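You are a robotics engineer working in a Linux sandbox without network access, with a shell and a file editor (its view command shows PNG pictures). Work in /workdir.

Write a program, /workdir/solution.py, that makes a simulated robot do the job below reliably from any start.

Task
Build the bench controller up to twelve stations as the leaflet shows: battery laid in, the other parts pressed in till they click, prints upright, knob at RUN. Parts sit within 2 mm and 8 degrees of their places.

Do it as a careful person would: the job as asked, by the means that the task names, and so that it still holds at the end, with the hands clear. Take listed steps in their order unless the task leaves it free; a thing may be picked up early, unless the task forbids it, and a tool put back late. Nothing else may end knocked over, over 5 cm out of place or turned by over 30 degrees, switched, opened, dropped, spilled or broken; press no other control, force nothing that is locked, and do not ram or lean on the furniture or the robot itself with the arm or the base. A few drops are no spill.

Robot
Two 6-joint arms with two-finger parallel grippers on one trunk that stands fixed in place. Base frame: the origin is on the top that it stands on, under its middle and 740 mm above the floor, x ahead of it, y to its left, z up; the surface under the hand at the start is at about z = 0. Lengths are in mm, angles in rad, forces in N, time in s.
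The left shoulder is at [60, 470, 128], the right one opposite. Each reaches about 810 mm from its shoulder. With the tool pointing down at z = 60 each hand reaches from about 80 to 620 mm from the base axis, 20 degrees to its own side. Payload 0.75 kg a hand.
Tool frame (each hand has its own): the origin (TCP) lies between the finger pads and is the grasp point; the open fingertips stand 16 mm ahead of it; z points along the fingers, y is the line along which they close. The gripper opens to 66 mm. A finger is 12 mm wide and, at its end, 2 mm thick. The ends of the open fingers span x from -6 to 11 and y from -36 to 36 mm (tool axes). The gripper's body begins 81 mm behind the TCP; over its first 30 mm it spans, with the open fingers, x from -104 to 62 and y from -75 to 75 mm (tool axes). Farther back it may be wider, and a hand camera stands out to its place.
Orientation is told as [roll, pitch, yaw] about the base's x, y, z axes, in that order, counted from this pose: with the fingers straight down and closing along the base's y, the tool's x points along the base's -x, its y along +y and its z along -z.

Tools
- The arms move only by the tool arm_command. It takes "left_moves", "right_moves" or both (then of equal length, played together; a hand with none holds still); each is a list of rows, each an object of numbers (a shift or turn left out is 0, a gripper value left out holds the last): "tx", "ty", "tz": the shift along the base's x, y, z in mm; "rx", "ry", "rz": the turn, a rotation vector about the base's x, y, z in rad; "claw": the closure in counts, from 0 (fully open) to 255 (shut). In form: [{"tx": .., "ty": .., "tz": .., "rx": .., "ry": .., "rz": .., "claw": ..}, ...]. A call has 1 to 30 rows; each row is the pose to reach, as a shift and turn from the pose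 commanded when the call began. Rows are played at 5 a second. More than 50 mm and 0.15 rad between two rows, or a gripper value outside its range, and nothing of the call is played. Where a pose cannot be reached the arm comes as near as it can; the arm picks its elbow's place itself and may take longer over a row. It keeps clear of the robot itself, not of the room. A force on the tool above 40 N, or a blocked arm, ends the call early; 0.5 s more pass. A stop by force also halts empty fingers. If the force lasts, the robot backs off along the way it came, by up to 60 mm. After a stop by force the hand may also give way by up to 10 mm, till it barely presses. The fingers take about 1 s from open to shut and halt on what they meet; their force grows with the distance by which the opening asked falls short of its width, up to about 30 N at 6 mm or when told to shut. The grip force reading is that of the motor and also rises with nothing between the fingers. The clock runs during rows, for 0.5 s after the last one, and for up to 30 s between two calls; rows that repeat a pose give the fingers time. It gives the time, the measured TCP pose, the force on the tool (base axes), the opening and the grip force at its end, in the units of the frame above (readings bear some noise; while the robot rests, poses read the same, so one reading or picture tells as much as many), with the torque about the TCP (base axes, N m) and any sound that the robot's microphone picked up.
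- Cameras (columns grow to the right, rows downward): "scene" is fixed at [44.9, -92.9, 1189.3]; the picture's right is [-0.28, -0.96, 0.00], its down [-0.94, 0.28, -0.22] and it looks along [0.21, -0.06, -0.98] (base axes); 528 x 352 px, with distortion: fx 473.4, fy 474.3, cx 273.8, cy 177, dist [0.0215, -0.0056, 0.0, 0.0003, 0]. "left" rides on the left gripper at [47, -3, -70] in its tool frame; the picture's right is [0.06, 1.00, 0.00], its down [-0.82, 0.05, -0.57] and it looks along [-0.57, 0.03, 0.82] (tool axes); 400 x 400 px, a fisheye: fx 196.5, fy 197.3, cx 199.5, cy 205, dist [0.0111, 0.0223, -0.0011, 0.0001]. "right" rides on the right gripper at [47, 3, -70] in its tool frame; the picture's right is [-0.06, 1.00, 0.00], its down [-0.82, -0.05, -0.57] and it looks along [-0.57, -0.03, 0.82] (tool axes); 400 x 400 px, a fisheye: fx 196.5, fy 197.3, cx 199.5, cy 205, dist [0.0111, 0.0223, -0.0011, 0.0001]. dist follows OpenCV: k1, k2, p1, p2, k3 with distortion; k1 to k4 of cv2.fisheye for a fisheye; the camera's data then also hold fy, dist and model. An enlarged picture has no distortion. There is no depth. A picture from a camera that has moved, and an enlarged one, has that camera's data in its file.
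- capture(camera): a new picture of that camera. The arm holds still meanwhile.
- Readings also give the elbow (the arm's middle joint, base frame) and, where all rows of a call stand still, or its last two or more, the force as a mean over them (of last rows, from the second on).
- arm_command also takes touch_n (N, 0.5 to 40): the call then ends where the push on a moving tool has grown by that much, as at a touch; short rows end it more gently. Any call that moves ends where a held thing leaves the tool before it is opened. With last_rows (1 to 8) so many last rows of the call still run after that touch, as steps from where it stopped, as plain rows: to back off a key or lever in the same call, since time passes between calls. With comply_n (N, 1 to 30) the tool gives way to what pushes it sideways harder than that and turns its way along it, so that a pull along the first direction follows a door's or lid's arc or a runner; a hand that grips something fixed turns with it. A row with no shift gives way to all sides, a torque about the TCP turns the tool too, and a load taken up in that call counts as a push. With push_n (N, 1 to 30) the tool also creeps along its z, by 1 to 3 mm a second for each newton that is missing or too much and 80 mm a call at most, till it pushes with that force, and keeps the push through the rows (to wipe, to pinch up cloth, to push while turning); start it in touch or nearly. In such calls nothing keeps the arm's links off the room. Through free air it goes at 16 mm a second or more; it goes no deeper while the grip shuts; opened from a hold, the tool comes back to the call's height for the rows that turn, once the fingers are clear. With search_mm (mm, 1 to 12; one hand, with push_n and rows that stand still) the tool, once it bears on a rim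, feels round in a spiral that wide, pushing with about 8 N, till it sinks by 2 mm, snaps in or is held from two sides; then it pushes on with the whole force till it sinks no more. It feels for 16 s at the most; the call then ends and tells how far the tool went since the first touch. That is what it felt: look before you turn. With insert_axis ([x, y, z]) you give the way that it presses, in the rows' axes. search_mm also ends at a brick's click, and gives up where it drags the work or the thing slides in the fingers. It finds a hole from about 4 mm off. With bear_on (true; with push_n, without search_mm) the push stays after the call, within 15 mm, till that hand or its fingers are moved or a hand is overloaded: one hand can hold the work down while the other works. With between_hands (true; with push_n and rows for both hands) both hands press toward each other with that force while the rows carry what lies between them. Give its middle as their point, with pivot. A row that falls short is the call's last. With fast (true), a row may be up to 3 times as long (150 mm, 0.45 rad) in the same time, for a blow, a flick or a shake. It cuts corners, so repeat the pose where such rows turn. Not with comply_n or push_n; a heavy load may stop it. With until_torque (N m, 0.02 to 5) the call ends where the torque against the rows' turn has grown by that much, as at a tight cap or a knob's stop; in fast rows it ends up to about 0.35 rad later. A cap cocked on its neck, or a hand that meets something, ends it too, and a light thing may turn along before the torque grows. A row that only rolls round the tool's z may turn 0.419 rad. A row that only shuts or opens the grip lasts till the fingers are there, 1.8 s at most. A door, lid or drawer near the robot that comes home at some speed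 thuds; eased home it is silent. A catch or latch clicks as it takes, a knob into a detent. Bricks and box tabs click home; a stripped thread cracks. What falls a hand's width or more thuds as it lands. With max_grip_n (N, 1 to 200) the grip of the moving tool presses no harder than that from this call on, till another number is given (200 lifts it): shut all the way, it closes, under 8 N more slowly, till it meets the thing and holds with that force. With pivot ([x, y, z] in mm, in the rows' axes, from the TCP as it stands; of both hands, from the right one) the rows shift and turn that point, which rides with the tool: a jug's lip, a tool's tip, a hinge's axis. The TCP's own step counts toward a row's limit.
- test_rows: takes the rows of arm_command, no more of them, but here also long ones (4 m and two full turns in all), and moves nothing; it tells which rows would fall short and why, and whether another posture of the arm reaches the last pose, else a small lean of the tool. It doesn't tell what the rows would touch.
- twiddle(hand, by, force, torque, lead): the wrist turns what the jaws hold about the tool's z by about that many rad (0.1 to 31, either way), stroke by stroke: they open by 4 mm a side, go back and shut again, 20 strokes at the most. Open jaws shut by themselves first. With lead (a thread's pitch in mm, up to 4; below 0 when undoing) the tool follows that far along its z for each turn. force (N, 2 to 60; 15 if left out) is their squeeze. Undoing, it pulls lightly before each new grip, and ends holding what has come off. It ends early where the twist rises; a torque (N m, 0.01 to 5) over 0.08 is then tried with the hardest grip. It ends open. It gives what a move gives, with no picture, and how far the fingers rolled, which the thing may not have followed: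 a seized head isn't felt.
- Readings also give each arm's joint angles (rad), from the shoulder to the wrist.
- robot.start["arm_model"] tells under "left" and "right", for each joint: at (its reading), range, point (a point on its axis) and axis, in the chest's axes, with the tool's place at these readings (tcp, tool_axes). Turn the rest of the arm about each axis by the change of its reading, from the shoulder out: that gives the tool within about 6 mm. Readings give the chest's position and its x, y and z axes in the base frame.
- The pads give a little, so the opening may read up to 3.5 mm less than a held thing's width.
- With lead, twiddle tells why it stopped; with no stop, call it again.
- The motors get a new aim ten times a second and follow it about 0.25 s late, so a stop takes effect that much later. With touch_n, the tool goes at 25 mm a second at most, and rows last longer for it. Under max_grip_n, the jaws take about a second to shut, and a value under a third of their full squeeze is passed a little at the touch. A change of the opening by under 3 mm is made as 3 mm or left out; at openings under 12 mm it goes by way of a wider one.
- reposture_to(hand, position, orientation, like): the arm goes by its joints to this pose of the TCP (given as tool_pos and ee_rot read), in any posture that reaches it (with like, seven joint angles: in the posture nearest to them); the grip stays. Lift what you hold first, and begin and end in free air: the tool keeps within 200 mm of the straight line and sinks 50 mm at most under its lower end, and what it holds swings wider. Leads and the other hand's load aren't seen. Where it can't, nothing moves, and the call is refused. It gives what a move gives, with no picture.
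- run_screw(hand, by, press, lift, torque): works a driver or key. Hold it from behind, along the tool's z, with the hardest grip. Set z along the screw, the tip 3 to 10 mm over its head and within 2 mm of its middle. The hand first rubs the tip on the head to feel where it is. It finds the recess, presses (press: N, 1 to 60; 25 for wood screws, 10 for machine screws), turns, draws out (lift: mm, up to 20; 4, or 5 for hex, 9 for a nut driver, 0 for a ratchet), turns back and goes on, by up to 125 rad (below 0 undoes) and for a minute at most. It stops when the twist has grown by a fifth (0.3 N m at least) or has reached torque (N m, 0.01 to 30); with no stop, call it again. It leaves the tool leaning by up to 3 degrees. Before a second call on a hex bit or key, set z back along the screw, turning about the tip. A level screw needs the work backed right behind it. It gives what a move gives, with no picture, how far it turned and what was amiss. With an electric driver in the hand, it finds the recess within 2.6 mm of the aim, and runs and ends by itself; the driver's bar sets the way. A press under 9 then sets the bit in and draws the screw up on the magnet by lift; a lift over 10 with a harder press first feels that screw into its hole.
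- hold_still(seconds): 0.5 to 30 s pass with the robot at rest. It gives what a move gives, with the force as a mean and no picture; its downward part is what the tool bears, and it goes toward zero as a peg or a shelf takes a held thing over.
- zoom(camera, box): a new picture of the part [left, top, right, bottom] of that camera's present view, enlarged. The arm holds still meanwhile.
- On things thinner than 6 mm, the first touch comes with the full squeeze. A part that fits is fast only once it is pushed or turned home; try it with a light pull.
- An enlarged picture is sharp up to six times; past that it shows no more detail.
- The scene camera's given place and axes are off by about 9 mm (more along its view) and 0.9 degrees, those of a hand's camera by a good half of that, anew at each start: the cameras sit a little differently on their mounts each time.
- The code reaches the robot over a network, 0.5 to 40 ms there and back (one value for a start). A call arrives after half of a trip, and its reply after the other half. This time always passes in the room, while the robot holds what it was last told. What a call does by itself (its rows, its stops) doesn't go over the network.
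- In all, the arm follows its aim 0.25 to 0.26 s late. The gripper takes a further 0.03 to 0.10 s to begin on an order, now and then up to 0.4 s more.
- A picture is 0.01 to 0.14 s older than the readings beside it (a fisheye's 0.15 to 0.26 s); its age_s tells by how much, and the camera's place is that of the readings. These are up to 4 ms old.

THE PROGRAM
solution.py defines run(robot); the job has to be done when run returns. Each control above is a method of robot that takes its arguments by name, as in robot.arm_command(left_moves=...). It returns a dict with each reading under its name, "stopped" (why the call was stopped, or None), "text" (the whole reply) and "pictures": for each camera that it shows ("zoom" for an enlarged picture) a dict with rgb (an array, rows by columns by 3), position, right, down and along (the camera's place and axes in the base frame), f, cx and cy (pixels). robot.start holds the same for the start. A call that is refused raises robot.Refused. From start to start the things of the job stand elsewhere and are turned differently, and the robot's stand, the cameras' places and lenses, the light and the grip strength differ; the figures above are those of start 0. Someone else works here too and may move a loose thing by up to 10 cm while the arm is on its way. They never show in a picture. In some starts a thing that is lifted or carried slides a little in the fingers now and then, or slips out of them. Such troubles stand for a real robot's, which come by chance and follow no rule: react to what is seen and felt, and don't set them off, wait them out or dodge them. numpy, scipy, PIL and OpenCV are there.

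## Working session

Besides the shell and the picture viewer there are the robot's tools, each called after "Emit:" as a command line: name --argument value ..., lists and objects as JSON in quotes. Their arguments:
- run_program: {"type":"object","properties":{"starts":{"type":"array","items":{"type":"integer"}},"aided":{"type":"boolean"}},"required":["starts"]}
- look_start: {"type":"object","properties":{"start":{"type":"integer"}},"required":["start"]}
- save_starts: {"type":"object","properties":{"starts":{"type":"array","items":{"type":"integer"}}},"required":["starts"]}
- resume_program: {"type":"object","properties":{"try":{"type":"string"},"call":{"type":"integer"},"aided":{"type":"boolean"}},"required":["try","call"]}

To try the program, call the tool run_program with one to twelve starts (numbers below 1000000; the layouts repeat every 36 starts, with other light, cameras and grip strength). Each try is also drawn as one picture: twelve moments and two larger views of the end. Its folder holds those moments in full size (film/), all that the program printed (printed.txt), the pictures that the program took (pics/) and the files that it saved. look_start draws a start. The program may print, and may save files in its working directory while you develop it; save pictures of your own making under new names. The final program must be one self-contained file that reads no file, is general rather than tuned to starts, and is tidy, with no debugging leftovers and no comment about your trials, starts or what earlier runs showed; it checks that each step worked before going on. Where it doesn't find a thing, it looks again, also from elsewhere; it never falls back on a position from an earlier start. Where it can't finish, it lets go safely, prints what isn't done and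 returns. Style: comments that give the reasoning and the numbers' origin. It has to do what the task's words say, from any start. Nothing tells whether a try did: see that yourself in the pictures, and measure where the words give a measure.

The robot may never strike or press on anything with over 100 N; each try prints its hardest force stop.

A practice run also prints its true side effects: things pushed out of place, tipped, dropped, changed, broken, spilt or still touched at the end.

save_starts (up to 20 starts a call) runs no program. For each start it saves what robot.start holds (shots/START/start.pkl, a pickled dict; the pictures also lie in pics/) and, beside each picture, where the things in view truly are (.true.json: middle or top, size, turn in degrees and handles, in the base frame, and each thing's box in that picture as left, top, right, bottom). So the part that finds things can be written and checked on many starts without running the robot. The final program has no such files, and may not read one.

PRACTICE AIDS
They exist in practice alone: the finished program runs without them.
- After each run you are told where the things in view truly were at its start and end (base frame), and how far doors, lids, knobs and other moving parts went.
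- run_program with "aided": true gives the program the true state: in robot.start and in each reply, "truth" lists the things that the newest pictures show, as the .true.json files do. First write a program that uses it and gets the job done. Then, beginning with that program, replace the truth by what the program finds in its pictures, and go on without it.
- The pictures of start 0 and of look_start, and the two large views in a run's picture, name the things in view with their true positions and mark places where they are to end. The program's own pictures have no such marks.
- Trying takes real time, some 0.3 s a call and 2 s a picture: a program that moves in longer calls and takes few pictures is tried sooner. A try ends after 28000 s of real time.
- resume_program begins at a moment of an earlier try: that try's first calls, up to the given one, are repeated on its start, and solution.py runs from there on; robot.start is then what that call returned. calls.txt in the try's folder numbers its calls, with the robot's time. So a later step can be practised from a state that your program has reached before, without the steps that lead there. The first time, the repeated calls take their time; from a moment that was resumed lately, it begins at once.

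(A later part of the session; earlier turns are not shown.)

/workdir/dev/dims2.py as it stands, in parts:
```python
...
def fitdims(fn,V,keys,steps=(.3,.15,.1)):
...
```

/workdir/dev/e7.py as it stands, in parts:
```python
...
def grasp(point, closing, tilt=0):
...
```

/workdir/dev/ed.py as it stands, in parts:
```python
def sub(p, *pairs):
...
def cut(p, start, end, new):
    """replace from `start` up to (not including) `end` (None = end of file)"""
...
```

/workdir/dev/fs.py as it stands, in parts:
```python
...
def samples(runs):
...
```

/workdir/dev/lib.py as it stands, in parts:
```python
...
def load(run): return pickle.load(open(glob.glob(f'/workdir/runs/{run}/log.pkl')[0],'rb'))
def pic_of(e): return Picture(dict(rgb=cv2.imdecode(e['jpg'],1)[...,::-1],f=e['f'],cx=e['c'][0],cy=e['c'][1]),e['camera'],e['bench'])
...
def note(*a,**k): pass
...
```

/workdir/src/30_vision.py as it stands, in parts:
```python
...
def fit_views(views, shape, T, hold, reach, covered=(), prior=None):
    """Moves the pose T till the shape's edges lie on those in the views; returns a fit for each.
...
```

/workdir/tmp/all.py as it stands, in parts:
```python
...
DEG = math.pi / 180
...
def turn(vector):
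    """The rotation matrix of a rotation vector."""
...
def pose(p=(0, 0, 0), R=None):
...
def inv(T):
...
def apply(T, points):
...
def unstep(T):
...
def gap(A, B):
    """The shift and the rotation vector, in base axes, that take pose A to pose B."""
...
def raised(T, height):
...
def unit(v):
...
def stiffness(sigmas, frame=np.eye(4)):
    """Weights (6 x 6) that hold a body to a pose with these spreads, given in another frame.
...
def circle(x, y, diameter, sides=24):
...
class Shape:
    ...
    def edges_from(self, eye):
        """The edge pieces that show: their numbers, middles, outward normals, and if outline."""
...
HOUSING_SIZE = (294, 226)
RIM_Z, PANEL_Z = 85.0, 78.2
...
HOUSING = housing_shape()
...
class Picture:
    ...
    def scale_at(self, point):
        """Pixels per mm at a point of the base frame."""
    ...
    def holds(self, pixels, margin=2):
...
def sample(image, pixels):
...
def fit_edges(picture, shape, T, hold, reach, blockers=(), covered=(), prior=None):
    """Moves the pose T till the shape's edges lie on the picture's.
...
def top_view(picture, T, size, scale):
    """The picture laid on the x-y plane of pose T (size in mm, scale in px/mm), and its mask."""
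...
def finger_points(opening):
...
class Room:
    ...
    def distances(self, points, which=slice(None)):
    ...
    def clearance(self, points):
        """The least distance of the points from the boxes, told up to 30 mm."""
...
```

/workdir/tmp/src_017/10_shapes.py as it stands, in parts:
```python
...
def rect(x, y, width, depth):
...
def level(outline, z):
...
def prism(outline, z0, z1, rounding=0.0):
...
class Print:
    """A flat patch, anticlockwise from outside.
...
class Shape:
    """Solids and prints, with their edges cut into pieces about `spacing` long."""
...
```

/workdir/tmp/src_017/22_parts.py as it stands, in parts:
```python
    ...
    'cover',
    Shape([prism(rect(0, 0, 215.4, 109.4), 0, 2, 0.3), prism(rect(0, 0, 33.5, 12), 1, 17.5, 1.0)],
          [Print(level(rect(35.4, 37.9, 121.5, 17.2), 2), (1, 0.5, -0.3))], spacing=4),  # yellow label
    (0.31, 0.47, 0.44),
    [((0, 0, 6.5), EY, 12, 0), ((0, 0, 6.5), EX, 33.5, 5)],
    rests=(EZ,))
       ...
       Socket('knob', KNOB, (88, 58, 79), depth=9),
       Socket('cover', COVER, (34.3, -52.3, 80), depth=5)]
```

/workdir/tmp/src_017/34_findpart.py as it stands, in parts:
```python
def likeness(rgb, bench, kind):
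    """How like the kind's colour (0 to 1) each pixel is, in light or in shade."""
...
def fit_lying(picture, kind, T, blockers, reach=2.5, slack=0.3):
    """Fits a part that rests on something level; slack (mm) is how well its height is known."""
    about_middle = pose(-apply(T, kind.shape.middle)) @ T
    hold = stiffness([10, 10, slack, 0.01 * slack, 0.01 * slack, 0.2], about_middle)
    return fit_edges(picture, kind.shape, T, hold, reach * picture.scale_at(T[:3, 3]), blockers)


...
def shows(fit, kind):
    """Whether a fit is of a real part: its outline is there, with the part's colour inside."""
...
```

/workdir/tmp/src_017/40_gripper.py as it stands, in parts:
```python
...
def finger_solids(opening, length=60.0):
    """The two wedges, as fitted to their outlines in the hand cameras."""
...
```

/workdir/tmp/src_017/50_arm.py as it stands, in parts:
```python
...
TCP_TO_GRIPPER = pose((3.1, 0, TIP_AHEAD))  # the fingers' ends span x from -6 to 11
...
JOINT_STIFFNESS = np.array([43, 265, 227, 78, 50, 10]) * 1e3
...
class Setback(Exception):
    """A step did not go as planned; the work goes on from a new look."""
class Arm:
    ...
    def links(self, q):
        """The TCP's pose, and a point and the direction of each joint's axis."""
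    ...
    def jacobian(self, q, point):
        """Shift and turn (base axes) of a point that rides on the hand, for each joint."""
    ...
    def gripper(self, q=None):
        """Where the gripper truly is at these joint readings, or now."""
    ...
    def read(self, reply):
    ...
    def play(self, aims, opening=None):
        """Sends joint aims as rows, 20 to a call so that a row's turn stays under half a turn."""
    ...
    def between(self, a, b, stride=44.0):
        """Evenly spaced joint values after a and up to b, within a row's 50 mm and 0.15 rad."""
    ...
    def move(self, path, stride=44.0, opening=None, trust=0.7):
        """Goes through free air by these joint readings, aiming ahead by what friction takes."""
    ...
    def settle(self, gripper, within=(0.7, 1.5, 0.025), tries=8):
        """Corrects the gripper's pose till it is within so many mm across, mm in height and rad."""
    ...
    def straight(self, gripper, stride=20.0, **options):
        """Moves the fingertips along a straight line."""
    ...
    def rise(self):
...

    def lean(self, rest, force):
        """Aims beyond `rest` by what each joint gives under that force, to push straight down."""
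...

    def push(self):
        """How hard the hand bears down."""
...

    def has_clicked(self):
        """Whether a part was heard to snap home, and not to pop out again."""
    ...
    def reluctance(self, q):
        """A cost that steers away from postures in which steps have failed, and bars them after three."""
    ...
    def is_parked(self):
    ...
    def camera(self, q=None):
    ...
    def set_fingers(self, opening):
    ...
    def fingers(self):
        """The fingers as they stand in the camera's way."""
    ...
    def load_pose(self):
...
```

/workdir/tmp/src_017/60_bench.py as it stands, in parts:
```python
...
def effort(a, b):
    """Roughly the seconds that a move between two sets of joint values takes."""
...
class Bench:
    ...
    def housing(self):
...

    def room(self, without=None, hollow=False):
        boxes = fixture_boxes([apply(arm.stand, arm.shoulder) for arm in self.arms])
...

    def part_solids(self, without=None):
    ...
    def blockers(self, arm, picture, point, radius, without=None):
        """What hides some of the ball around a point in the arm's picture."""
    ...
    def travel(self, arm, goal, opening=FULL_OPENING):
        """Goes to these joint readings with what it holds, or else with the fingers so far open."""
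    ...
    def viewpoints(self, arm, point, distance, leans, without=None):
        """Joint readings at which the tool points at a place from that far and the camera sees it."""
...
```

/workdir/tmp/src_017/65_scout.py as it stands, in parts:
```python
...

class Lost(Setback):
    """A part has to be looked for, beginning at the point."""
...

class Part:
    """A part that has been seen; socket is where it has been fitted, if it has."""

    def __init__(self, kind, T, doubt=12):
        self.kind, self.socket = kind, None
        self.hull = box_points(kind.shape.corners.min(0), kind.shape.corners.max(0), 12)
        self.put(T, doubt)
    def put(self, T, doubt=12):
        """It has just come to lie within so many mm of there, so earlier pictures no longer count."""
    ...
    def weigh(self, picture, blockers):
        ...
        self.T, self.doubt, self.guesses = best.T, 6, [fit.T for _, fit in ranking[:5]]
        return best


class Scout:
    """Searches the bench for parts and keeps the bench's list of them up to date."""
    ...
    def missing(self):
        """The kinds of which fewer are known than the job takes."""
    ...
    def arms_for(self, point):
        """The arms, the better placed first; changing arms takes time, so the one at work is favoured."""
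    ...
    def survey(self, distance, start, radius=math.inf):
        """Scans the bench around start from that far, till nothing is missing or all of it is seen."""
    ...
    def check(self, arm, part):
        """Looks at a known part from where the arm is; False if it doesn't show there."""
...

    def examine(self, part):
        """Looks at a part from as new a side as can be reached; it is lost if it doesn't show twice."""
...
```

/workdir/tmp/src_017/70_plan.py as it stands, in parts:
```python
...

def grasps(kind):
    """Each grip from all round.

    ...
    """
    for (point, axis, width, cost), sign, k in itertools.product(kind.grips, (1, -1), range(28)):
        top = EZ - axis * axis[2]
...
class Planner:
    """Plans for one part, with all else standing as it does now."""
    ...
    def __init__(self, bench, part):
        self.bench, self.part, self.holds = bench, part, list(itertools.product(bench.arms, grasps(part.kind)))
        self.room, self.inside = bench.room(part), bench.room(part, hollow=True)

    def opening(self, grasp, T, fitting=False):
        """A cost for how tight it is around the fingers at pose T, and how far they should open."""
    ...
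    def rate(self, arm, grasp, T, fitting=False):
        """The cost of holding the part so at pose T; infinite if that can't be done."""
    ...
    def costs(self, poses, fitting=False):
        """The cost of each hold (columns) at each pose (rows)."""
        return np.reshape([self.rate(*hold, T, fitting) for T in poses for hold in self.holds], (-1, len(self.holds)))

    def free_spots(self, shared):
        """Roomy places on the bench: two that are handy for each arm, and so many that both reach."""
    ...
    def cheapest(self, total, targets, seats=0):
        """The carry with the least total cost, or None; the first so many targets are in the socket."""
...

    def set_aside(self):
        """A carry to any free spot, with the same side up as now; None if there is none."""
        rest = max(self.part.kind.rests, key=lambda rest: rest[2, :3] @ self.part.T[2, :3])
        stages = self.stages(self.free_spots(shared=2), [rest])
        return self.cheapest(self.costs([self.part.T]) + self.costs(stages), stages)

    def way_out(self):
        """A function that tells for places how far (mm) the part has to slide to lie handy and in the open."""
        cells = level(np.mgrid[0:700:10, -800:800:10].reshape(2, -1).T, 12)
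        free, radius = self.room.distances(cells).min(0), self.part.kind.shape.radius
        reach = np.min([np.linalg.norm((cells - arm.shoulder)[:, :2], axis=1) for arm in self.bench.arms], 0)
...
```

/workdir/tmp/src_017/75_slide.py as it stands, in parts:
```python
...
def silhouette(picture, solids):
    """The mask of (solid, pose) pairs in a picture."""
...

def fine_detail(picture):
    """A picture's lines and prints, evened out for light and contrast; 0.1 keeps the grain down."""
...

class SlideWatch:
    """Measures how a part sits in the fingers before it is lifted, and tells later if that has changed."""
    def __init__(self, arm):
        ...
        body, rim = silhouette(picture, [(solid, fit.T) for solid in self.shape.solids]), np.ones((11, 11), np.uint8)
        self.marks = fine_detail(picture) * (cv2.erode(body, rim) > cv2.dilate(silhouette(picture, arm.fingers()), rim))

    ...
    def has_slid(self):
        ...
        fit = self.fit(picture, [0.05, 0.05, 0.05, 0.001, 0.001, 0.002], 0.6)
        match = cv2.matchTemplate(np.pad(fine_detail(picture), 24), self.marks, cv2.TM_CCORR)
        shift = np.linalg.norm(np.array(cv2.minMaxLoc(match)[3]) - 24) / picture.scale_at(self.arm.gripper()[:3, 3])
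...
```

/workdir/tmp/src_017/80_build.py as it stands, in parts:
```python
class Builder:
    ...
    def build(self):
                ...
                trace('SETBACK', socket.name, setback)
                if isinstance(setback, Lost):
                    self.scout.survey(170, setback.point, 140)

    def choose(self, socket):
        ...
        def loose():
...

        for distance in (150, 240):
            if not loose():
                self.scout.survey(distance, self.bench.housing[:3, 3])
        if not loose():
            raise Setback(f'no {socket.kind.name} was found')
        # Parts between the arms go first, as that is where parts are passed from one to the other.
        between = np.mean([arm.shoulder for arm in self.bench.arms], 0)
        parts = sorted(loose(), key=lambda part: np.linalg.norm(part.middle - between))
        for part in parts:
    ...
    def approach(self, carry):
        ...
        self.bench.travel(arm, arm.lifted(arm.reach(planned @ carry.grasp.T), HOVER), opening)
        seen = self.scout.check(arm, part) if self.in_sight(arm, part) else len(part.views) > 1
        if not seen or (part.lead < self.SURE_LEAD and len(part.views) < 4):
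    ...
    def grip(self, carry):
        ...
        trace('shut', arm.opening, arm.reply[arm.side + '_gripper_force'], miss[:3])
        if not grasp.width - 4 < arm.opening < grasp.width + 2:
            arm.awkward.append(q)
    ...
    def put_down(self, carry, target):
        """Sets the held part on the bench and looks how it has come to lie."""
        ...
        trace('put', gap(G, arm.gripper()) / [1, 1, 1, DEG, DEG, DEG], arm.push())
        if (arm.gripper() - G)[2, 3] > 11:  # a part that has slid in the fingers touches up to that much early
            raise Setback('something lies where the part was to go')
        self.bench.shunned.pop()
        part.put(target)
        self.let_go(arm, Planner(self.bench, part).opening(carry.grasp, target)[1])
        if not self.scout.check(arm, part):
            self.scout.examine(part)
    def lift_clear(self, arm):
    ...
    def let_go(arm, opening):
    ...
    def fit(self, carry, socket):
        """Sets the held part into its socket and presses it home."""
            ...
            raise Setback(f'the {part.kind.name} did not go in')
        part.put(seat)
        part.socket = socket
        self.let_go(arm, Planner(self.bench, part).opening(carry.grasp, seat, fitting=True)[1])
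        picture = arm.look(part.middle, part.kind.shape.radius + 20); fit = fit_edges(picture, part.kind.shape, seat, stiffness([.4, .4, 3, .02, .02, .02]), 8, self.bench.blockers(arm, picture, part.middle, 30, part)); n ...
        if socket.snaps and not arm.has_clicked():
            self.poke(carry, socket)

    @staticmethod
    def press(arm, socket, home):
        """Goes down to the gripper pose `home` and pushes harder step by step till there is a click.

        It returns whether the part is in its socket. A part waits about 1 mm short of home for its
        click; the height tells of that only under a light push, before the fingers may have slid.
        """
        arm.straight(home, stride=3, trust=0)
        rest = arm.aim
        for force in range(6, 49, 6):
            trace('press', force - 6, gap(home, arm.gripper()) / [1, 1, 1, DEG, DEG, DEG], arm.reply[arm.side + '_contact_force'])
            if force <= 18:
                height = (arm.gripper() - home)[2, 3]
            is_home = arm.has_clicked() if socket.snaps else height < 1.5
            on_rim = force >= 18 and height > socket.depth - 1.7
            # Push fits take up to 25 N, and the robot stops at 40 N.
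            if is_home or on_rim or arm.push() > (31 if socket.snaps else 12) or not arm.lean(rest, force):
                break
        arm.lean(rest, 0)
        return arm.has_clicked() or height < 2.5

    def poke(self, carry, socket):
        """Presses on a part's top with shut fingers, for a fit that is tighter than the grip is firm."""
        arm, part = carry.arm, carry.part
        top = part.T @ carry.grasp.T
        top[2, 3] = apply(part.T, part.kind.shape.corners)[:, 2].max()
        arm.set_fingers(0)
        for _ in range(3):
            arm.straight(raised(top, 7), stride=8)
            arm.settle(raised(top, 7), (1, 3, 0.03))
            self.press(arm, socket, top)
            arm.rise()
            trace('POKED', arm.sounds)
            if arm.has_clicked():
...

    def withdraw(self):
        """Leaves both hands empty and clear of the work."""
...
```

View /workdir/tmp/m.png

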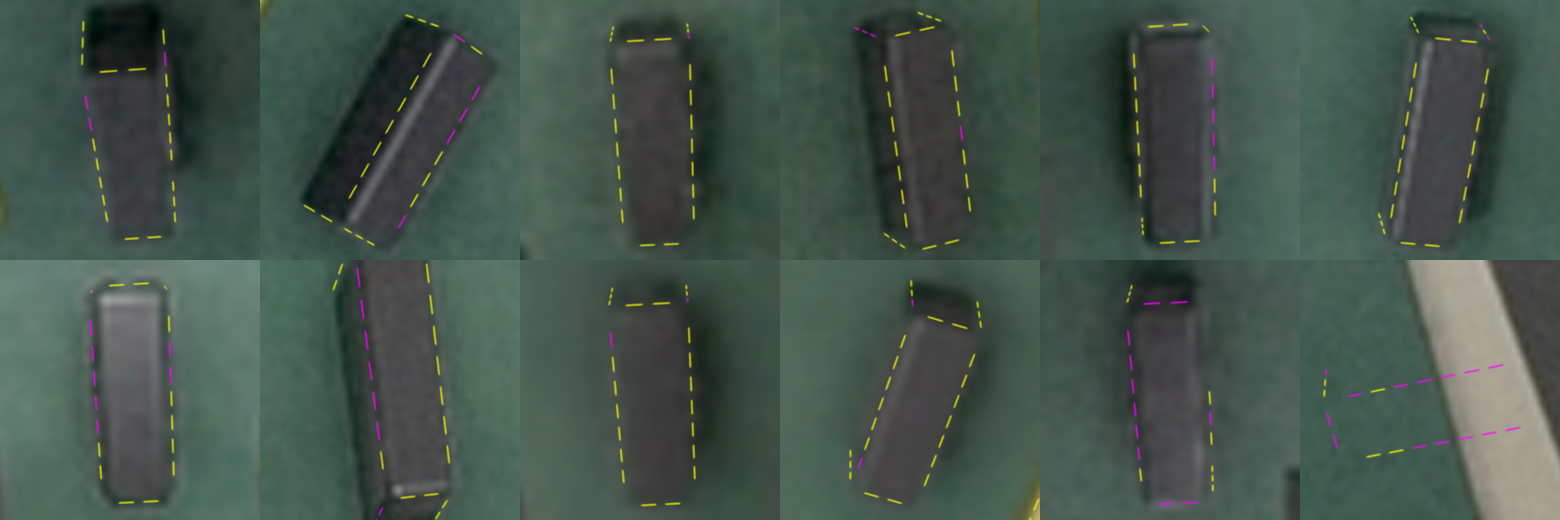

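```bash
cd /workdir && export OMP_NUM_THREADS=1 && cat > tmp/a.py <<'E'
__name__='x';exec(open('/workdir/dev/dims2.py').read());np.set_printoptions(precision=2,suppress=True,linewidth=200)
V=[]
for r in ['017_start7','017_start9','017_start3','016_start2','017_start11','017_start16','017_start10','016_start4','016_start5']:
    L=load(r)
    E=[e for e in L if e['what']=='check' and e['name']=='cover'][-1:]+[e for e in L if e['what']=='identify' and e['name']=='cover' and e['ok'] and e['support']>.6][-1:]+[e for e in L if e['what']=='learn' and e['name']=='cover'][-1:]
    for e in E: V.append([pic_of(e),e['T'],e['T'],[(s,e['G']) for s in finger_solids(e['opening'],75)],[3,3,.3,.003,.003,.1]])
def fn(h=21.5,l=34,w=12,r=1.5,L=215.4,W=109.4,t=2,x=0,y=0,lx=35.4,ly=37.9,ll=121.5,lw=17.2):
    return Shape([prism(rect(0, 0, L, W), 0, t, 0.3), prism(rect(x, y, l, w), 1, h, r)],[Print(level(rect(lx, ly, ll, lw), t), (1, 0.5, -0.3))], spacing=4)
fitdims(fn,V,'h l w r L W t x y lx ll ly lw'.split(),(.4,.2,.1))
E
python tmp/a.py
```

```text
574.7710114300879
604.30 [0.89 0.8  0.87 0.91 0.9  0.87 0.88 0.89 0.9  0.86 0.88 0.83 0.89 0.89 0.86 0.86 0.88 0.85 0.86 0.89 0.84 0.9  0.89 0.79 0.9  0.9  0.85] {'h': 20.1, 'l': 33.8, 'w': 11.8, 'r': 1.4, 'L': 215.5, 'W': 109.6, 't': 2.0, 'x': -0.2, 'y': 0.0, 'lx': 35.3, 'ly': 38.3, 'll': 121.4, 'lw': 17.6} z [-0.17 -0.25 -0.07 -0.17 -0.25  0.04  0.01 -0.18 -0.02 -0.11 -0.19  0.22 -0.14 -0.14  0.23 -0.19 -0.28  0.2  -0.07 -0.15  0.13  0.03  0.02  1.91 -0.15 -0.28 -0.1 ]
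```

```bash
cd /workdir && export OMP_NUM_THREADS=1 && cat > src/36_tumbled.py <<'E'
# ---------------------------------------------------------------------------------------------
# Finding a part that has fallen into the housing or against something, and so lies at any height
# and tilt. That takes several views.
# ---------------------------------------------------------------------------------------------

def fine_detail(rgb, width):
    """Lines and prints about so many pixels wide, evened out for light and contrast, but not for grain."""
    tone = np.sqrt(rgb.mean(2) + 5)
    detail = cv2.GaussianBlur(tone, (0, 0), width) - cv2.GaussianBlur(tone, (0, 0), 2.4 * width)
    return detail / np.sqrt(cv2.GaussianBlur(detail ** 2, (0, 0), 5 * width) + (width / 15) ** 2)


def directions(count):
    """Unit vectors spread evenly over the sphere along a golden-angle spiral, from the top down."""
    z, angle = 1 - (2 * np.arange(count) + 1) / count, np.arange(count) * math.pi * (3 - math.sqrt(5))
    return np.c_[np.sqrt(1 - z * z) * np.cos(angle), np.sqrt(1 - z * z) * np.sin(angle), z]


def edge_planes(picture, pixels, blur):
    """How clear an edge (0 to 1) runs by each pixel, and the normal of its plane through the eye."""
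    smooth = cv2.GaussianBlur(picture.rgb, (0, 0), 1)
    gradient = (cv2.Sobel(smooth, -1, 1, 0) + 1j * cv2.Sobel(smooth, -1, 0, 1)) / 8
    doubled = (gradient ** 2).sum(2)  # squaring doubles the angle, so that rises and falls add up
    size = np.abs(doubled) + 1e-6
    ridge = np.maximum(size - 1.1 * cv2.GaussianBlur(size, (0, 0), 2), 0)  # soft shadows have none
    doubled *= ridge / size / (size + 2)  # a faint edge counts like a strong one; grain stays under 2
    doubled = sample(cv2.GaussianBlur(np.dstack([doubled.real, doubled.imag]), (0, 0), blur), pixels) @ [1, 1j]
    across, flat = np.exp(0.5j * np.angle(doubled)), (pixels - picture.centre) @ [1, 1j] / picture.f
    normals = unit(np.dstack([across.real, across.imag, -(flat / across).real]))
    return np.minimum(3.5 * blur * np.abs(doubled), 1), normals @ picture.camera[:3, :3].T


class Volume:
    """A grid of points (z, y, x) within reach of a centre, and how likely a part is at each.

    The views agree in their fine detail at the height of whatever is there. Where they agree
    better in what should be free air than on the known things below, something lies on these.
    """

    def __init__(self, views, kind, room, centre, reach, pitch):
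        self.views, self.kind, self.centre, self.pitch = views, kind, centre, pitch
        self.half = np.ceil(np.array(reach) / pitch).astype(int)
        self.cells = np.moveaxis(np.indices(2 * self.half[::-1] + 1)[::-1], 0, -1) - self.half
        self.points = centre + pitch * self.cells
        self.free = np.minimum(self.points[..., 2], [
            room.distances(layer.reshape(-1, 3)).min(0).reshape(layer.shape[:2]) for layer in self.points])
        agreement, colour = map(np.array, zip(*map(self.compare, self.points.mean((1, 2)))))
        odd = (agreement * (self.free > 2.5)).max(0) - (agreement * (self.free <= 2.5)).max(0)
        self.likely = ndimage.gaussian_filter((odd + 0.6 * colour) * (self.free > 1), 0.28 * kind.shape.radius / pitch)

    def compare(self, middle):
        """For one level of the grid: the views' mean correlation, and their likeness to the part's colour."""
        details, colour, count = [], 0, 0
        for picture, _ in self.views:
            rgb, mask = top_view(picture, pose(middle), (2 * self.half[:2] + 1) * self.pitch, 3 / self.pitch)
            details.append(fine_detail(rgb, 0.8) * mask)
            colour = colour + likeness(rgb[1::3, 1::3], picture.bench, self.kind) * mask[1::3, 1::3]
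            count = count + mask[1::3, 1::3]
        count = np.maximum(count, 4)  # what few views show counts less
        products = cv2.GaussianBlur(sum(details) ** 2 - sum(np.square(details)), (0, 0), 3)[1::3, 1::3]
        return products / count / (count - 1), colour / count

    def spots(self):
        """The two likeliest places; a part gives over 0.5, and a bare place of another colour about 0.1."""
        peaks = (self.likely == ndimage.maximum_filter(self.likely, 21)) & (self.likely > 0.3)
        return self.points[peaks][np.argsort(-self.likely[peaks])[:2]]

    def votes(self, lines):
        """For each of these directions and each point, how well the views show an edge there."""
        votes = np.zeros((len(lines), self.free.size), np.float32)
        for picture, _ in self.views:
            pixels = picture.pixels(self.points.reshape(len(self.points), -1, 3))
            strength, normals = edge_planes(picture, pixels, 0.55 * self.pitch * picture.scale_at(self.centre))
            weight = picture.holds(pixels) / len(self.views)
            for vote, line in zip(votes, lines):  # clutter gives up to 0.25 by chance
                vote += (weight * (strength / (1 + (normals @ line / 0.2) ** 2) - 0.25)).ravel()
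        votes[:, self.free.ravel() < 1] = -0.125  # edges on known things are theirs
        return votes

    def poses(self, most=60):
        """The poses, of all in steps of 15 degrees, whose upper edges gather the most votes."""
        shape, lines = self.kind.shape, directions(140)[:70]
        votes, strides = self.votes(lines), np.cumprod([1, *(2 * self.half[:2] + 1)])
        fits_in = (np.abs(self.cells) <= self.half - math.ceil(shape.radius / self.pitch)).all(3).ravel()
        first, last = np.flatnonzero(fits_in)[[0, -1]]
        head_start = np.where(fits_in, 5 * self.likely.ravel(), -99)[first:last].astype(np.float32)
        poses = []
        for up in directions(180):
            tipped = turn(unit(np.cross(up, EZ)) * math.acos(up[2]))
            pieces, middles, _, _ = shape.edges_from(shape.middle + 200 * up)
            for yaw in range(0, 360, 15):
                R, score = turn(EZ * yaw * DEG) @ tipped, head_start.copy()
                offsets = np.round((middles[::2] - shape.middle) @ R.T / self.pitch).astype(int) @ strides
                for line, offset in zip(np.abs(shape.along[pieces[::2]] @ R.T @ lines.T).argmax(1), offsets):
                    score += votes[line, first + offset:last + offset]
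                poses.append((score.max(), pose(self.points.reshape(-1, 3)[first + score.argmax()], R)))
        return [T @ pose(-shape.middle) for _, T in sorted(poses, key=lambda entry: -entry[0])[:most]]


def find_tumbled(views, kind, room, spot):
    """The fits, one for each view, of the pose near a spot that best explains them all."""
    radius, hold = kind.shape.radius, stiffness([3, 3, 3, 0.15, 0.15, 0.15], pose(-kind.shape.middle))
    volume = Volume(views, kind, room, spot, (1.6 * radius, 1.6 * radius, radius + 22), radius / 16)
    reach = (2 + radius / 14) * views[0][0].scale_at(spot)
    return max((fit_views(views, kind.shape, T, hold, reach) for T in volume.poses()),
               key=lambda fits: sum(map(evidence, fits)))


E
python - <<'E'
exec(open('dev/ed.py').read())
cut('src/75_slide.py','def fine_detail','class SlideWatch','')
sub('src/75_slide.py','self.marks = fine_detail(picture) * (cv2.erode(body, rim) > cv2.dilate(silhouette(picture, arm.fingers()), rim))',
 'bare = cv2.erode(body, rim) > cv2.dilate(silhouette(picture, arm.fingers()), rim)\n        self.marks = fine_detail(picture.rgb, 1.5) * bare','np.pad(fine_detail(picture), 24)','np.pad(fine_detail(picture.rgb, 1.5), 24)')
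sub('src/22_parts.py','rect(0, 0, 215.4, 109.4), 0, 2, 0.3), prism(rect(0, 0, 33.5, 12), 1, 17.5, 1.0)','rect(0, 0, 215.5, 109.6), 0, 2, 0.3), prism(rect(0, 0, 33.9, 11.9), 1, 20, 1.4)',
 'rect(35.4, 37.9, 121.5, 17.2)','rect(35.4, 38.3, 121.4, 17.6)','EX, 33.5, 5','EX, 34, 5','(34.3, -52.3, 80), depth=5','(34.3, -52.3, 80.5), depth=5')
sub('src/34_findpart.py','''    return fit_edges(picture, kind.shape, T, hold, reach * picture''','''    hold = np.vstack([hold, [0, 0, 0, 0, 0, 1e3 * kind.is_round]])  # no picture tells a round part's spin
    return fit_edges(picture, kind.shape, T, hold, reach * picture''')
cut('src/50_arm.py','    def lean(self','    def push(self','''    def lean(self, rest, force, wiggle=False):
        """Aims beyond `rest` by what each joint gives under that force, to push straight down.

        A wiggle adds 4 N sideways, once all round, which frees a part that sticks on a lead-in.
        """
        tips = (self.links(self.q)[0] @ TCP_TO_GRIPPER)[:3, 3]
        give, aims = self.jacobian(self.q, tips)[:3] / JOINT_STIFFNESS, [self.aim]
        for push in [*level(circle(0, 0, 8, 8), -force)] * wiggle + [-force * EZ]:
            aims += self.between(aims[-1], rest + push @ give)
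        return self.play(aims[1:])

''')
# scout
cut('src/65_scout.py','class Lost(','class Part:','')
sub('src/65_scout.py','''    """A part that has been seen; socket is where it has been fitted, if it has."""
''','''    """A part that has been seen; socket is where it has been fitted, if it has.

    It is astray while it is known neither to lie flat on the bench at T nor to sit in a socket.
    """
''','self.kind, self.socket = kind, None','self.kind, self.socket, self.astray = kind, None, False')
cut('src/65_scout.py','    def examine(self',None,'''    def change_sides(self, arm, options, point, cameras):
        """Goes to the viewpoint that shows a point from the side least like these cameras', but not flatly."""
        def merit(q):
            side = unit(arm.camera(q)[:3, 3] - point)
            return (min([np.linalg.norm(side - unit(camera[:3, 3] - point)) for camera in cameras] + [0.9])
                    - 2 * max(0.7 - side[2], 0) - 0.08 * effort(arm.q, q) - arm.reluctance(q))

        self.bench.travel(arm, max(options, key=merit))

    def examine(self, part):
        """Looks at a part from a new side; it is astray if it doesn't show twice."""
        point, cameras, misses = part.middle, [view.camera for view, _ in part.views], 0
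        for arm, distance in itertools.product(self.arms_for(point), (55, 100, 160)):
            options = list(self.bench.viewpoints(arm, point, distance + part.kind.shape.radius, (0, 20, 40), part))
            if options and misses < 2:
                self.change_sides(arm, options, point, cameras)
                if self.check(arm, part):
                    return
                cameras.append(arm.camera())
                misses += 1
        part.astray = True
        raise Setback(f'the {part.kind.name} is not where it was')

    def ring(self, point, radius, count=6, without=None):
        """So many views of the ball around a point, from all round."""
        bench, views = self.bench, []
        aim = np.r_[point[:2], max(point[2], RIM_Z) if bench.is_over_housing(point) else point[2]]
        arm, options = max(((arm, list(bench.viewpoints(arm, aim, 25 + radius, (0, 20, 35)))) for arm in bench.arms),
                           key=lambda entry: min(len(entry[1]), 20) - entry[0].is_parked())
        if len(options) < count:
            raise Setback('the place cannot be seen from enough sides')
        while len(views) < count:
            self.change_sides(arm, options, point, [view.camera for view, _ in views])
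            picture = arm.look(point, radius)
            note('ring', arm, picture, point=point, radius=radius)
            views.append((picture, bench.blockers(arm, picture, point, radius, without)))
        return views

    def rummage(self, kind, point):
        """Adds the part that lies astray within 75 mm of a point, if one of that kind does."""
        room = self.bench.room(hollow=True)
        centre = np.r_[point[:2], 78 if self.bench.is_over_housing(point) else 34]
        volume = Volume(self.ring(centre, 85), kind, room, centre, (75, 75, 34), 2)
        for spot in volume.spots():
            fits = find_tumbled(self.ring(spot, kind.shape.radius + 40), kind, room, spot)
            part = Part(kind, fits[0].T)
            trace('rummage', kind.name, centre, spot, '%.2f' % volume.likely.max(), part.middle, 'ev %.0f' % sum(map(evidence, fits)), sum(shows(fit, kind) for fit in fits)); [note('tumbled', None, fit.edges.picture, fit, name=kind.name) for fit in fits[:1] if fit.edges]
            if sum(shows(fit, kind) for fit in fits) >= 3 and room.clearance(part.middle[None]) > 0:
                part.astray = True
                self.bench.parts.append(part)
                return

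    def search(self, kind, start, radius, distance):
        """Looks for a missing part within a radius of start, on the bench and in and beside the housing."""
        tiles = apply(self.bench.housing, list(itertools.product((-175, -95, 0, 95, 175), (-55, 55), [0])))
        steps = [lambda: self.survey(distance, start, radius), lambda: self.rummage(kind, start)]
        if self.bench.is_over_housing(start):
            steps.reverse()
        steps += [lambda tile=tile: self.rummage(kind, tile)
                  for tile in sorted(tiles, key=lambda tile: math.dist(tile[:2], start[:2]))
                  if math.dist(tile[:2], start[:2]) < radius]
        for look in steps:
            try:
                if kind in self.missing():
                    look()
            except Setback as setback:
                print(f'Passing over a view: {setback}.')


''')
sub('src/60_bench.py','''    def room(self, without''','''    def is_over_housing(self, point):
        return (2 * np.abs(apply(inv(self.housing), point)[:2]) < HOUSING_SIZE).all()

    def room(self, without''')
# planner
cut('src/70_plan.py','def grasps(kind)','    """Each grip','''def spare_grips(kind):
    """Grips all over a part's body, for getting it out of a tight place."""
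    body = max(kind.shape.solids, key=lambda solid: np.ptp(solid.corners, axis=0).prod()).corners
    middle, size = (body.min(0) + body.max(0)) / 2, np.ptp(body, axis=0)
    return [(middle + size * shares, axis, size @ axis, 0.5 + 6 * np.linalg.norm(shares))
            for axis in (EX, EY, EZ) for shares in itertools.product((-0.3, 0, 0.3), repeat=3)
            if 10 < size @ axis < 50 and axis @ shares == 0]


def grasps(kind, grips):
''')
sub('src/70_plan.py','itertools.product(kind.grips, (1, -1), range(28))','itertools.product(grips, (1, -1), range(28))',
'''        self.bench, self.part, self.holds = bench, part, list(itertools.product(bench.arms, grasps(part.kind)))
''','''        grips = part.kind.grips + (spare_grips(part.kind) if part.astray else [])
        self.bench, self.part, self.holds = bench, part, list(itertools.product(bench.arms, grasps(part.kind, grips)))
''',"        return best\n","        return best\n\n\n")
cut('src/70_plan.py','    def set_aside','    def way_out','''    def set_aside(self):
        """A carry to any free spot, best with the part upright; None if there is none."""
        take = self.costs([self.part.T])[0]
        best = np.argsort(take)[:min(np.isfinite(take).sum(), 40)]
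        self.holds = [self.holds[i] for i in best]
        stages = self.stages(self.free_spots(shared=2), self.part.kind.rests)
        lying = np.reshape([T[2, 2] < 0.9 for T in stages], (-1, 1))
        return self.cheapest(take[best] + self.costs(stages) + self.REGRIP_COST * lying, stages)

''')
sub('src/70_plan.py','''        return np.reshape([self.rate(*hold, T, fitting) for T in poses for hold in self.holds], (-1, len(self.holds)))''',
'''        return np.reshape([self.rate(*hold, T, fitting) for T in poses for hold in self.holds],
                          (len(poses), len(self.holds)))''')
# builder
sub('src/80_build.py','''                if isinstance(setback, Lost):
                    self.scout.survey(170, setback.point, 140)
''','',
'''        for distance in (150, 240):
            if not loose():
                self.scout.survey(distance, self.bench.housing[:3, 3])
        if not loose():
            raise Setback(f'no {socket.kind.name} was found')
''','''        for part in [part for part in self.bench.parts if part.astray]:
            self.bench.parts.remove(part)
            self.scout.search(part.kind, part.middle, 200, 170)  # a part that falls goes up to 10 cm further
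        for distance in (150, 240):
            if not loose():
                self.scout.search(socket.kind, np.zeros(3), math.inf, distance)
        for part in self.bench.parts:
            carry = part.astray and Planner(self.bench, part).set_aside()
            if carry:
                return carry
        if not loose():
            raise Setback(f'no {socket.kind.name} was found')
''',
'''        parts = sorted(loose(), key=lambda part: np.linalg.norm(part.middle - between))''',
'''        parts = sorted((part for part in loose() if not part.astray), key=lambda part: math.dist(part.middle, between))''',
'''        seen = self.scout.check(arm, part) if''','''        if part.astray:  # it has just been measured from all round
            return True
        seen = self.scout.check(arm, part) if''',
'''        if not grasp.width - 4 < arm.opening < grasp.width + 2:''','''        if not grasp.width - 4 < arm.opening < grasp.width + (6 if part.astray else 2):''',
'''        if (arm.gripper() - G)[2, 3] > 11:  # a part that has slid in the fingers touches up to that much early
''','''        # A part that has slid in the fingers touches up to 11 mm early.
        if (arm.gripper() - G)[2, 3] > 11 and not part.astray:
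''','''        part.put(target)
''','''        part.put(target)
        part.astray = False
''')
cut('src/80_build.py','        part.put(seat)\n','    def withdraw','''        part.put(seat)
        arm.awkward.append(arm.q)  # till the fit has proved good
        try:
            self.let_go(arm, Planner(self.bench, part).opening(carry.grasp, seat, fitting=True)[1])
            if socket.snaps and not arm.has_clicked():
                self.poke(carry, socket)
        finally:
            part.astray = not arm.has_clicked()
            part.socket = None if part.astray else socket
        if not socket.snaps and self.lies_home(part):
            part.astray, part.socket = False, socket
        trace('DONE', socket.name, arm.sounds, part.astray)
        if part.astray:
            raise Setback(f'the {part.kind.name} is not home')
        arm.awkward.pop()

    @staticmethod
    def press(arm, socket, home):
        """Goes down to the gripper pose `home` and pushes harder step by step till there is a click.

        It returns whether the part is in its socket. A part waits about 1 mm short of home for its
        click; the height tells of that only under a light push, before the fingers may have slid.
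        """
        q = arm.reach(home)
        arm.straight(home, stride=3, trust=0)
        lead = arm.aim - q  # an aim that is this far ahead of the joints pushes with nothing
        for _ in range(2):
            if (arm.gripper() - home)[2, 3] > 2.5 and arm.push() < 4:  # far out, friction holds it in the air
                arm.aim = arm.aim + 0.6 * (arm.q - q)
                arm.move([q], trust=0)
                trace('down', gap(home, arm.gripper()) / [1, 1, 1, DEG, DEG, DEG], arm.reply[arm.side + '_contact_force'])
        rest = arm.aim
        for force in range(6, 49, 6):
            trace('press', force - 6, gap(home, arm.gripper()) / [1, 1, 1, DEG, DEG, DEG], arm.reply[arm.side + '_contact_force'])
            miss = gap(home, arm.gripper())
            if force <= 24:
                height = miss[2]
            is_home = arm.has_clicked() if socket.snaps else height < 1.2
            on_rim = (force >= 18 and height > socket.depth - 1.3) or math.hypot(*miss[:2]) > 3.5
            # Push fits take up to 25 N, and the robot stops at 40 N.
            if is_home or on_rim or arm.push() > (31 if socket.snaps else 18):
                break
            if not arm.lean(rest, force, wiggle=bool(force >= 12 and 1.7 < miss[2] < socket.depth - 1)):
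                break
        arm.lean(arm.q + lead, 2)  # rising before the fingers open would pull the part out again
        return arm.has_clicked() or (height < 2.5 and not on_rim)

    def poke(self, carry, socket):
        """Presses on a part's top with shut fingers, for a fit that is tighter than the grip is firm."""
        arm, part = carry.arm, carry.part
        top = part.T @ carry.grasp.T
        top[2, 3] += apply(part.T, part.kind.shape.corners)[:, 2].max() - apply(top, finger_points(0))[:, 2].min()
        arm.set_fingers(0)
        for _ in range(2):
            if not arm.has_clicked():
                arm.straight(raised(top, 7), stride=8)
                arm.settle(raised(top, 7), (1, 3, 0.03))
                self.press(arm, socket, top)
                arm.rise()
                trace('POKED', arm.sounds)

    def lies_home(self, part):
        """Whether a part that gives no click is seen within 2 mm and 6 degrees of its place."""
        views = self.scout.ring(part.middle, part.kind.shape.radius + 30, count=3, without=part)
        shape = part.kind.shape
        fits = fit_views(views, shape, part.T, stiffness([2, 2, 2, 0.1, 0.1, 0.1]), 3 * views[0][0].scale_at(part.middle))
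        miss = unstep(pose(-shape.middle) @ inv(part.T) @ fits[0].T @ pose(shape.middle))
        trace('lies', miss / [1, 1, 1, DEG, DEG, DEG], [(round(float(fit.support), 2), bool(shows(fit, part.kind))) for fit in fits]); [note('lies', None, fit.edges.picture, fit) for fit in fits if fit.edges]
        return (any(shows(fit, part.kind) for fit in fits)
                and np.linalg.norm(miss[:3]) < 2 and np.linalg.norm(miss[3:]) < 6 * DEG)

    def free_hands(self):
        """After a setback: lifts the hands clear, and puts what one holds back on the bench."""
        for arm in self.bench.arms:
            self.lift_clear(arm)
            part = arm.part
            if part:
                arm.rest(1)  # empty fingers have shut by then
                if arm.opening < max(self.carry.grasp.width - 14, 2):
                    part.put(arm.load_pose())
                    part.astray, arm.part = True, None
                    raise Setback(f'the {part.kind.name} has slipped from the fingers')
                self.put_down(self.carry, self.carry.target if part.astray else part.T)

''')
E
cat src/*.py > tmp/all.py; python dev/names.py tmp/all.py | cut -c1-150 | grep -v "note\|trace" | head -20
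cat > dev/t13.py <<'E'
exec(open('/workdir/dev/fs.py').read())
S=samples(['018_start38','018_start41','018_start48']);ims=[]
def trace(*a): global COST;COST=a
def work(i):
    global COST;COST=None
    s=S[i];t=time.time();b=s['b'];k=s['kind'];room=b.room(hollow=True);r=k.shape.radius
    extra=b.part_solids()+[(x,b.housing) for x in HOUSING.screens];extra=[e for e in extra if e[1][2,3]>30 or e[1] is b.housing]
    views=[(p,f+extra) for p,f in s['wide']]
    V=Volume(views,k,room,s['point']+EZ*6,(75,75,34),2);out=[]
    for c in V.spots():
        f=find_tumbled(views,k,room,c);m=apply(f[0].T,k.shape.middle);n=sum(shows(g,k) for g in f)
        out+=['| %.2f'%V.likely[np.linalg.norm(V.points-c,axis=3)<.1][0],'ev %.0f'%sum(map(evidence,f)),'shows',n,sorted((round(np.linalg.norm(m-t['centre'])),t['tilt']) for t in s['truth'])[:1]]
        if n>=3:
            p=Part(k,f[0].T);p.astray=True;b.parts.append(p);t=time.time();P=Planner(b,p);c=P.set_aside();b.parts.pop()
            out+=['clear %.0f'%room.clearance(m[None]),len(P.holds),COST,c and (c.arm.side[0],float(c.grasp.width),round(float(c.grasp.cost),1),np.round(P.opening(c.grasp,p.T),1).tolist()),'%.0fs'%(time.time()-t)]
    print(i,k.name[:6],*out,flush=True)
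from multiprocessing import Pool
with Pool(2) as p: p.map(work,eval(sys.argv[1]),1)
E
timeout 570 python dev/t13.py "range(20)" 2>&1 | sort -n | tail -22
```

```text
unused ['_', '__init__', 'least_squares', 'run', 'vote']
longest 271 lines 2231
0 module | 0.71 ev 313 shows 5 [(5, 160)] clear 10 40 ('plan cost 4.8',) ('l', 22.0, 0.5, [0.2, 40.0]) 1s | 0.57 ev 65 shows 0 [(82, 160)]
1 module | 0.88 ev 665 shows 5 [(5, 107)] clear 10 40 ('plan cost 6.4',) ('l', 44.0, 0.1, [2.7, 51.0]) 1s | 0.31 ev 5 shows 0 [(93, 107)]
2 module | 0.82 ev 646 shows 6 [(5, 107)] clear 19 40 ('plan cost 3.6',) ('l', 44.0, 0.1, [0.2, 62.0]) 1s | 0.64 ev 281 shows 5 [(5, 160)] clear 10 40 ('plan cost 4.8',) ('l', 22.0, 0.5, [0.2, 40.0]) 1s
3 module | 0.70 ev 309 shows 5 [(3, 134)] clear 15 40 ('plan cost 5.6',) ('l', 22.0, 0.5, [0.2, 40.0]) 1s | 0.46 ev 49 shows 0 [(64, 134)]
4 module | 0.86 ev 105 shows 0 [(8, 25)] | 0.32 ev 49 shows 0 [(110, 25)]
5 module | 0.89 ev 543 shows 3 [(4, 0)] clear 16 40 ('plan cost 0.4',) ('r', 6.0, 0.0, [0.2, 24.0]) 1s | 0.89 ev 535 shows 4 [(4, 0)] clear 16 40 ('plan cost 0.4',) ('l', 6.0, 0.0, [0.2, 24.0]) 1s
6 module | 0.94 ev 739 shows 5 [(2, 90)] clear 11 10 ('plan cost 12.5',) ('l', 22.0, 3.0, [3.3, 29.0]) 0s | 0.52 ev 51 shows 0 [(101, 90)]
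7 module | 0.79 ev 1013 shows 6 [(3, 90)] clear 11 40 ('plan cost 1.7',) ('r', 6.0, 0.0, [0.2, 24.0]) 1s | 0.32 ev 8 shows 0 [(59, 90)]
8 module | 0.81 ev 845 shows 6 [(3, 90)] clear 11 40 ('plan cost 1.6',) ('r', 6.0, 0.0, [0.2, 24.0]) 1s | 0.79 ev 851 shows 5 [(3, 90)] clear 11 40 ('plan cost 2.8',) ('r', 6.0, 0.0, [0.2, 24.0]) 1s
9 green  | 0.62 ev 35 shows 0 [(58, 90)] | 0.62 ev 111 shows 0 [(56, 90)]
10 green  | 0.83 ev 338 shows 6 [(3, 77)] clear 9 40 ('plan cost 7.8',) ('r', 19.0, 0.5, [2.8, 31.0]) 1s | 0.83 ev 312 shows 5 [(2, 90)] clear 8 40 ('plan cost 4.6',) ('l', 19.0, 0.5, [0.4, 31.0]) 1s
11 green  | 0.76 ev 293 shows 6 [(2, 90)] clear 7 40 ('plan cost 4.6',) ('l', 19.0, 0.5, [0.4, 31.0]) 1s | 0.74 ev 344 shows 6 [(3, 77)] clear 9 40 ('plan cost 11.7',) ('r', 19.0, 2.3, [2.2, 31.0]) 2s
12 green  | 0.72 ev 191 shows 4 [] clear 3 40 ('plan cost 5.4',) ('l', 16.0, 0.0, [2.2, 23.0]) 1s | 0.69 ev 112 shows 0 []
13 fuse c | 0.36 ev 118 shows 0 []
14 white  | 1.15 ev 125 shows 0 [] | 0.70 ev 129 shows 0 []
15 sensor | 1.06 ev 200 shows 4 [] clear 10 33 ('plan cost 10.0',) ('l', 16.0, 0.5, [3.6, 23.0]) 1s | 0.42 ev 83 shows 0 []
16 batter | 0.68 ev 207 shows 4 [] clear 15 40 ('plan cost 4.6',) ('l', 16.2, 0.5, [0.2, 34.2]) 1s
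17 cap | 0.98 ev 314 shows 5 [] clear 9 40 ('plan cost 7.4',) ('l', 24.0, 0.0, [0.2, 42.0]) 0s | 0.75 ev 39 shows 0 []
18 cap | 0.82 ev 167 shows 3 [] clear 8 37 ('plan cost 4.6',) ('r', 24.0, 0.0, [1.9, 36.0]) 0s | 0.71 ev 81 shows 0 []
19 knob | 1.12 ev 125 shows 2 [] | 0.77 ev 864 shows 6 [] clear 9 40 ('plan cost 0.8',) ('r', 10.4, 0.0, [0.2, 28.4]) 1s
```

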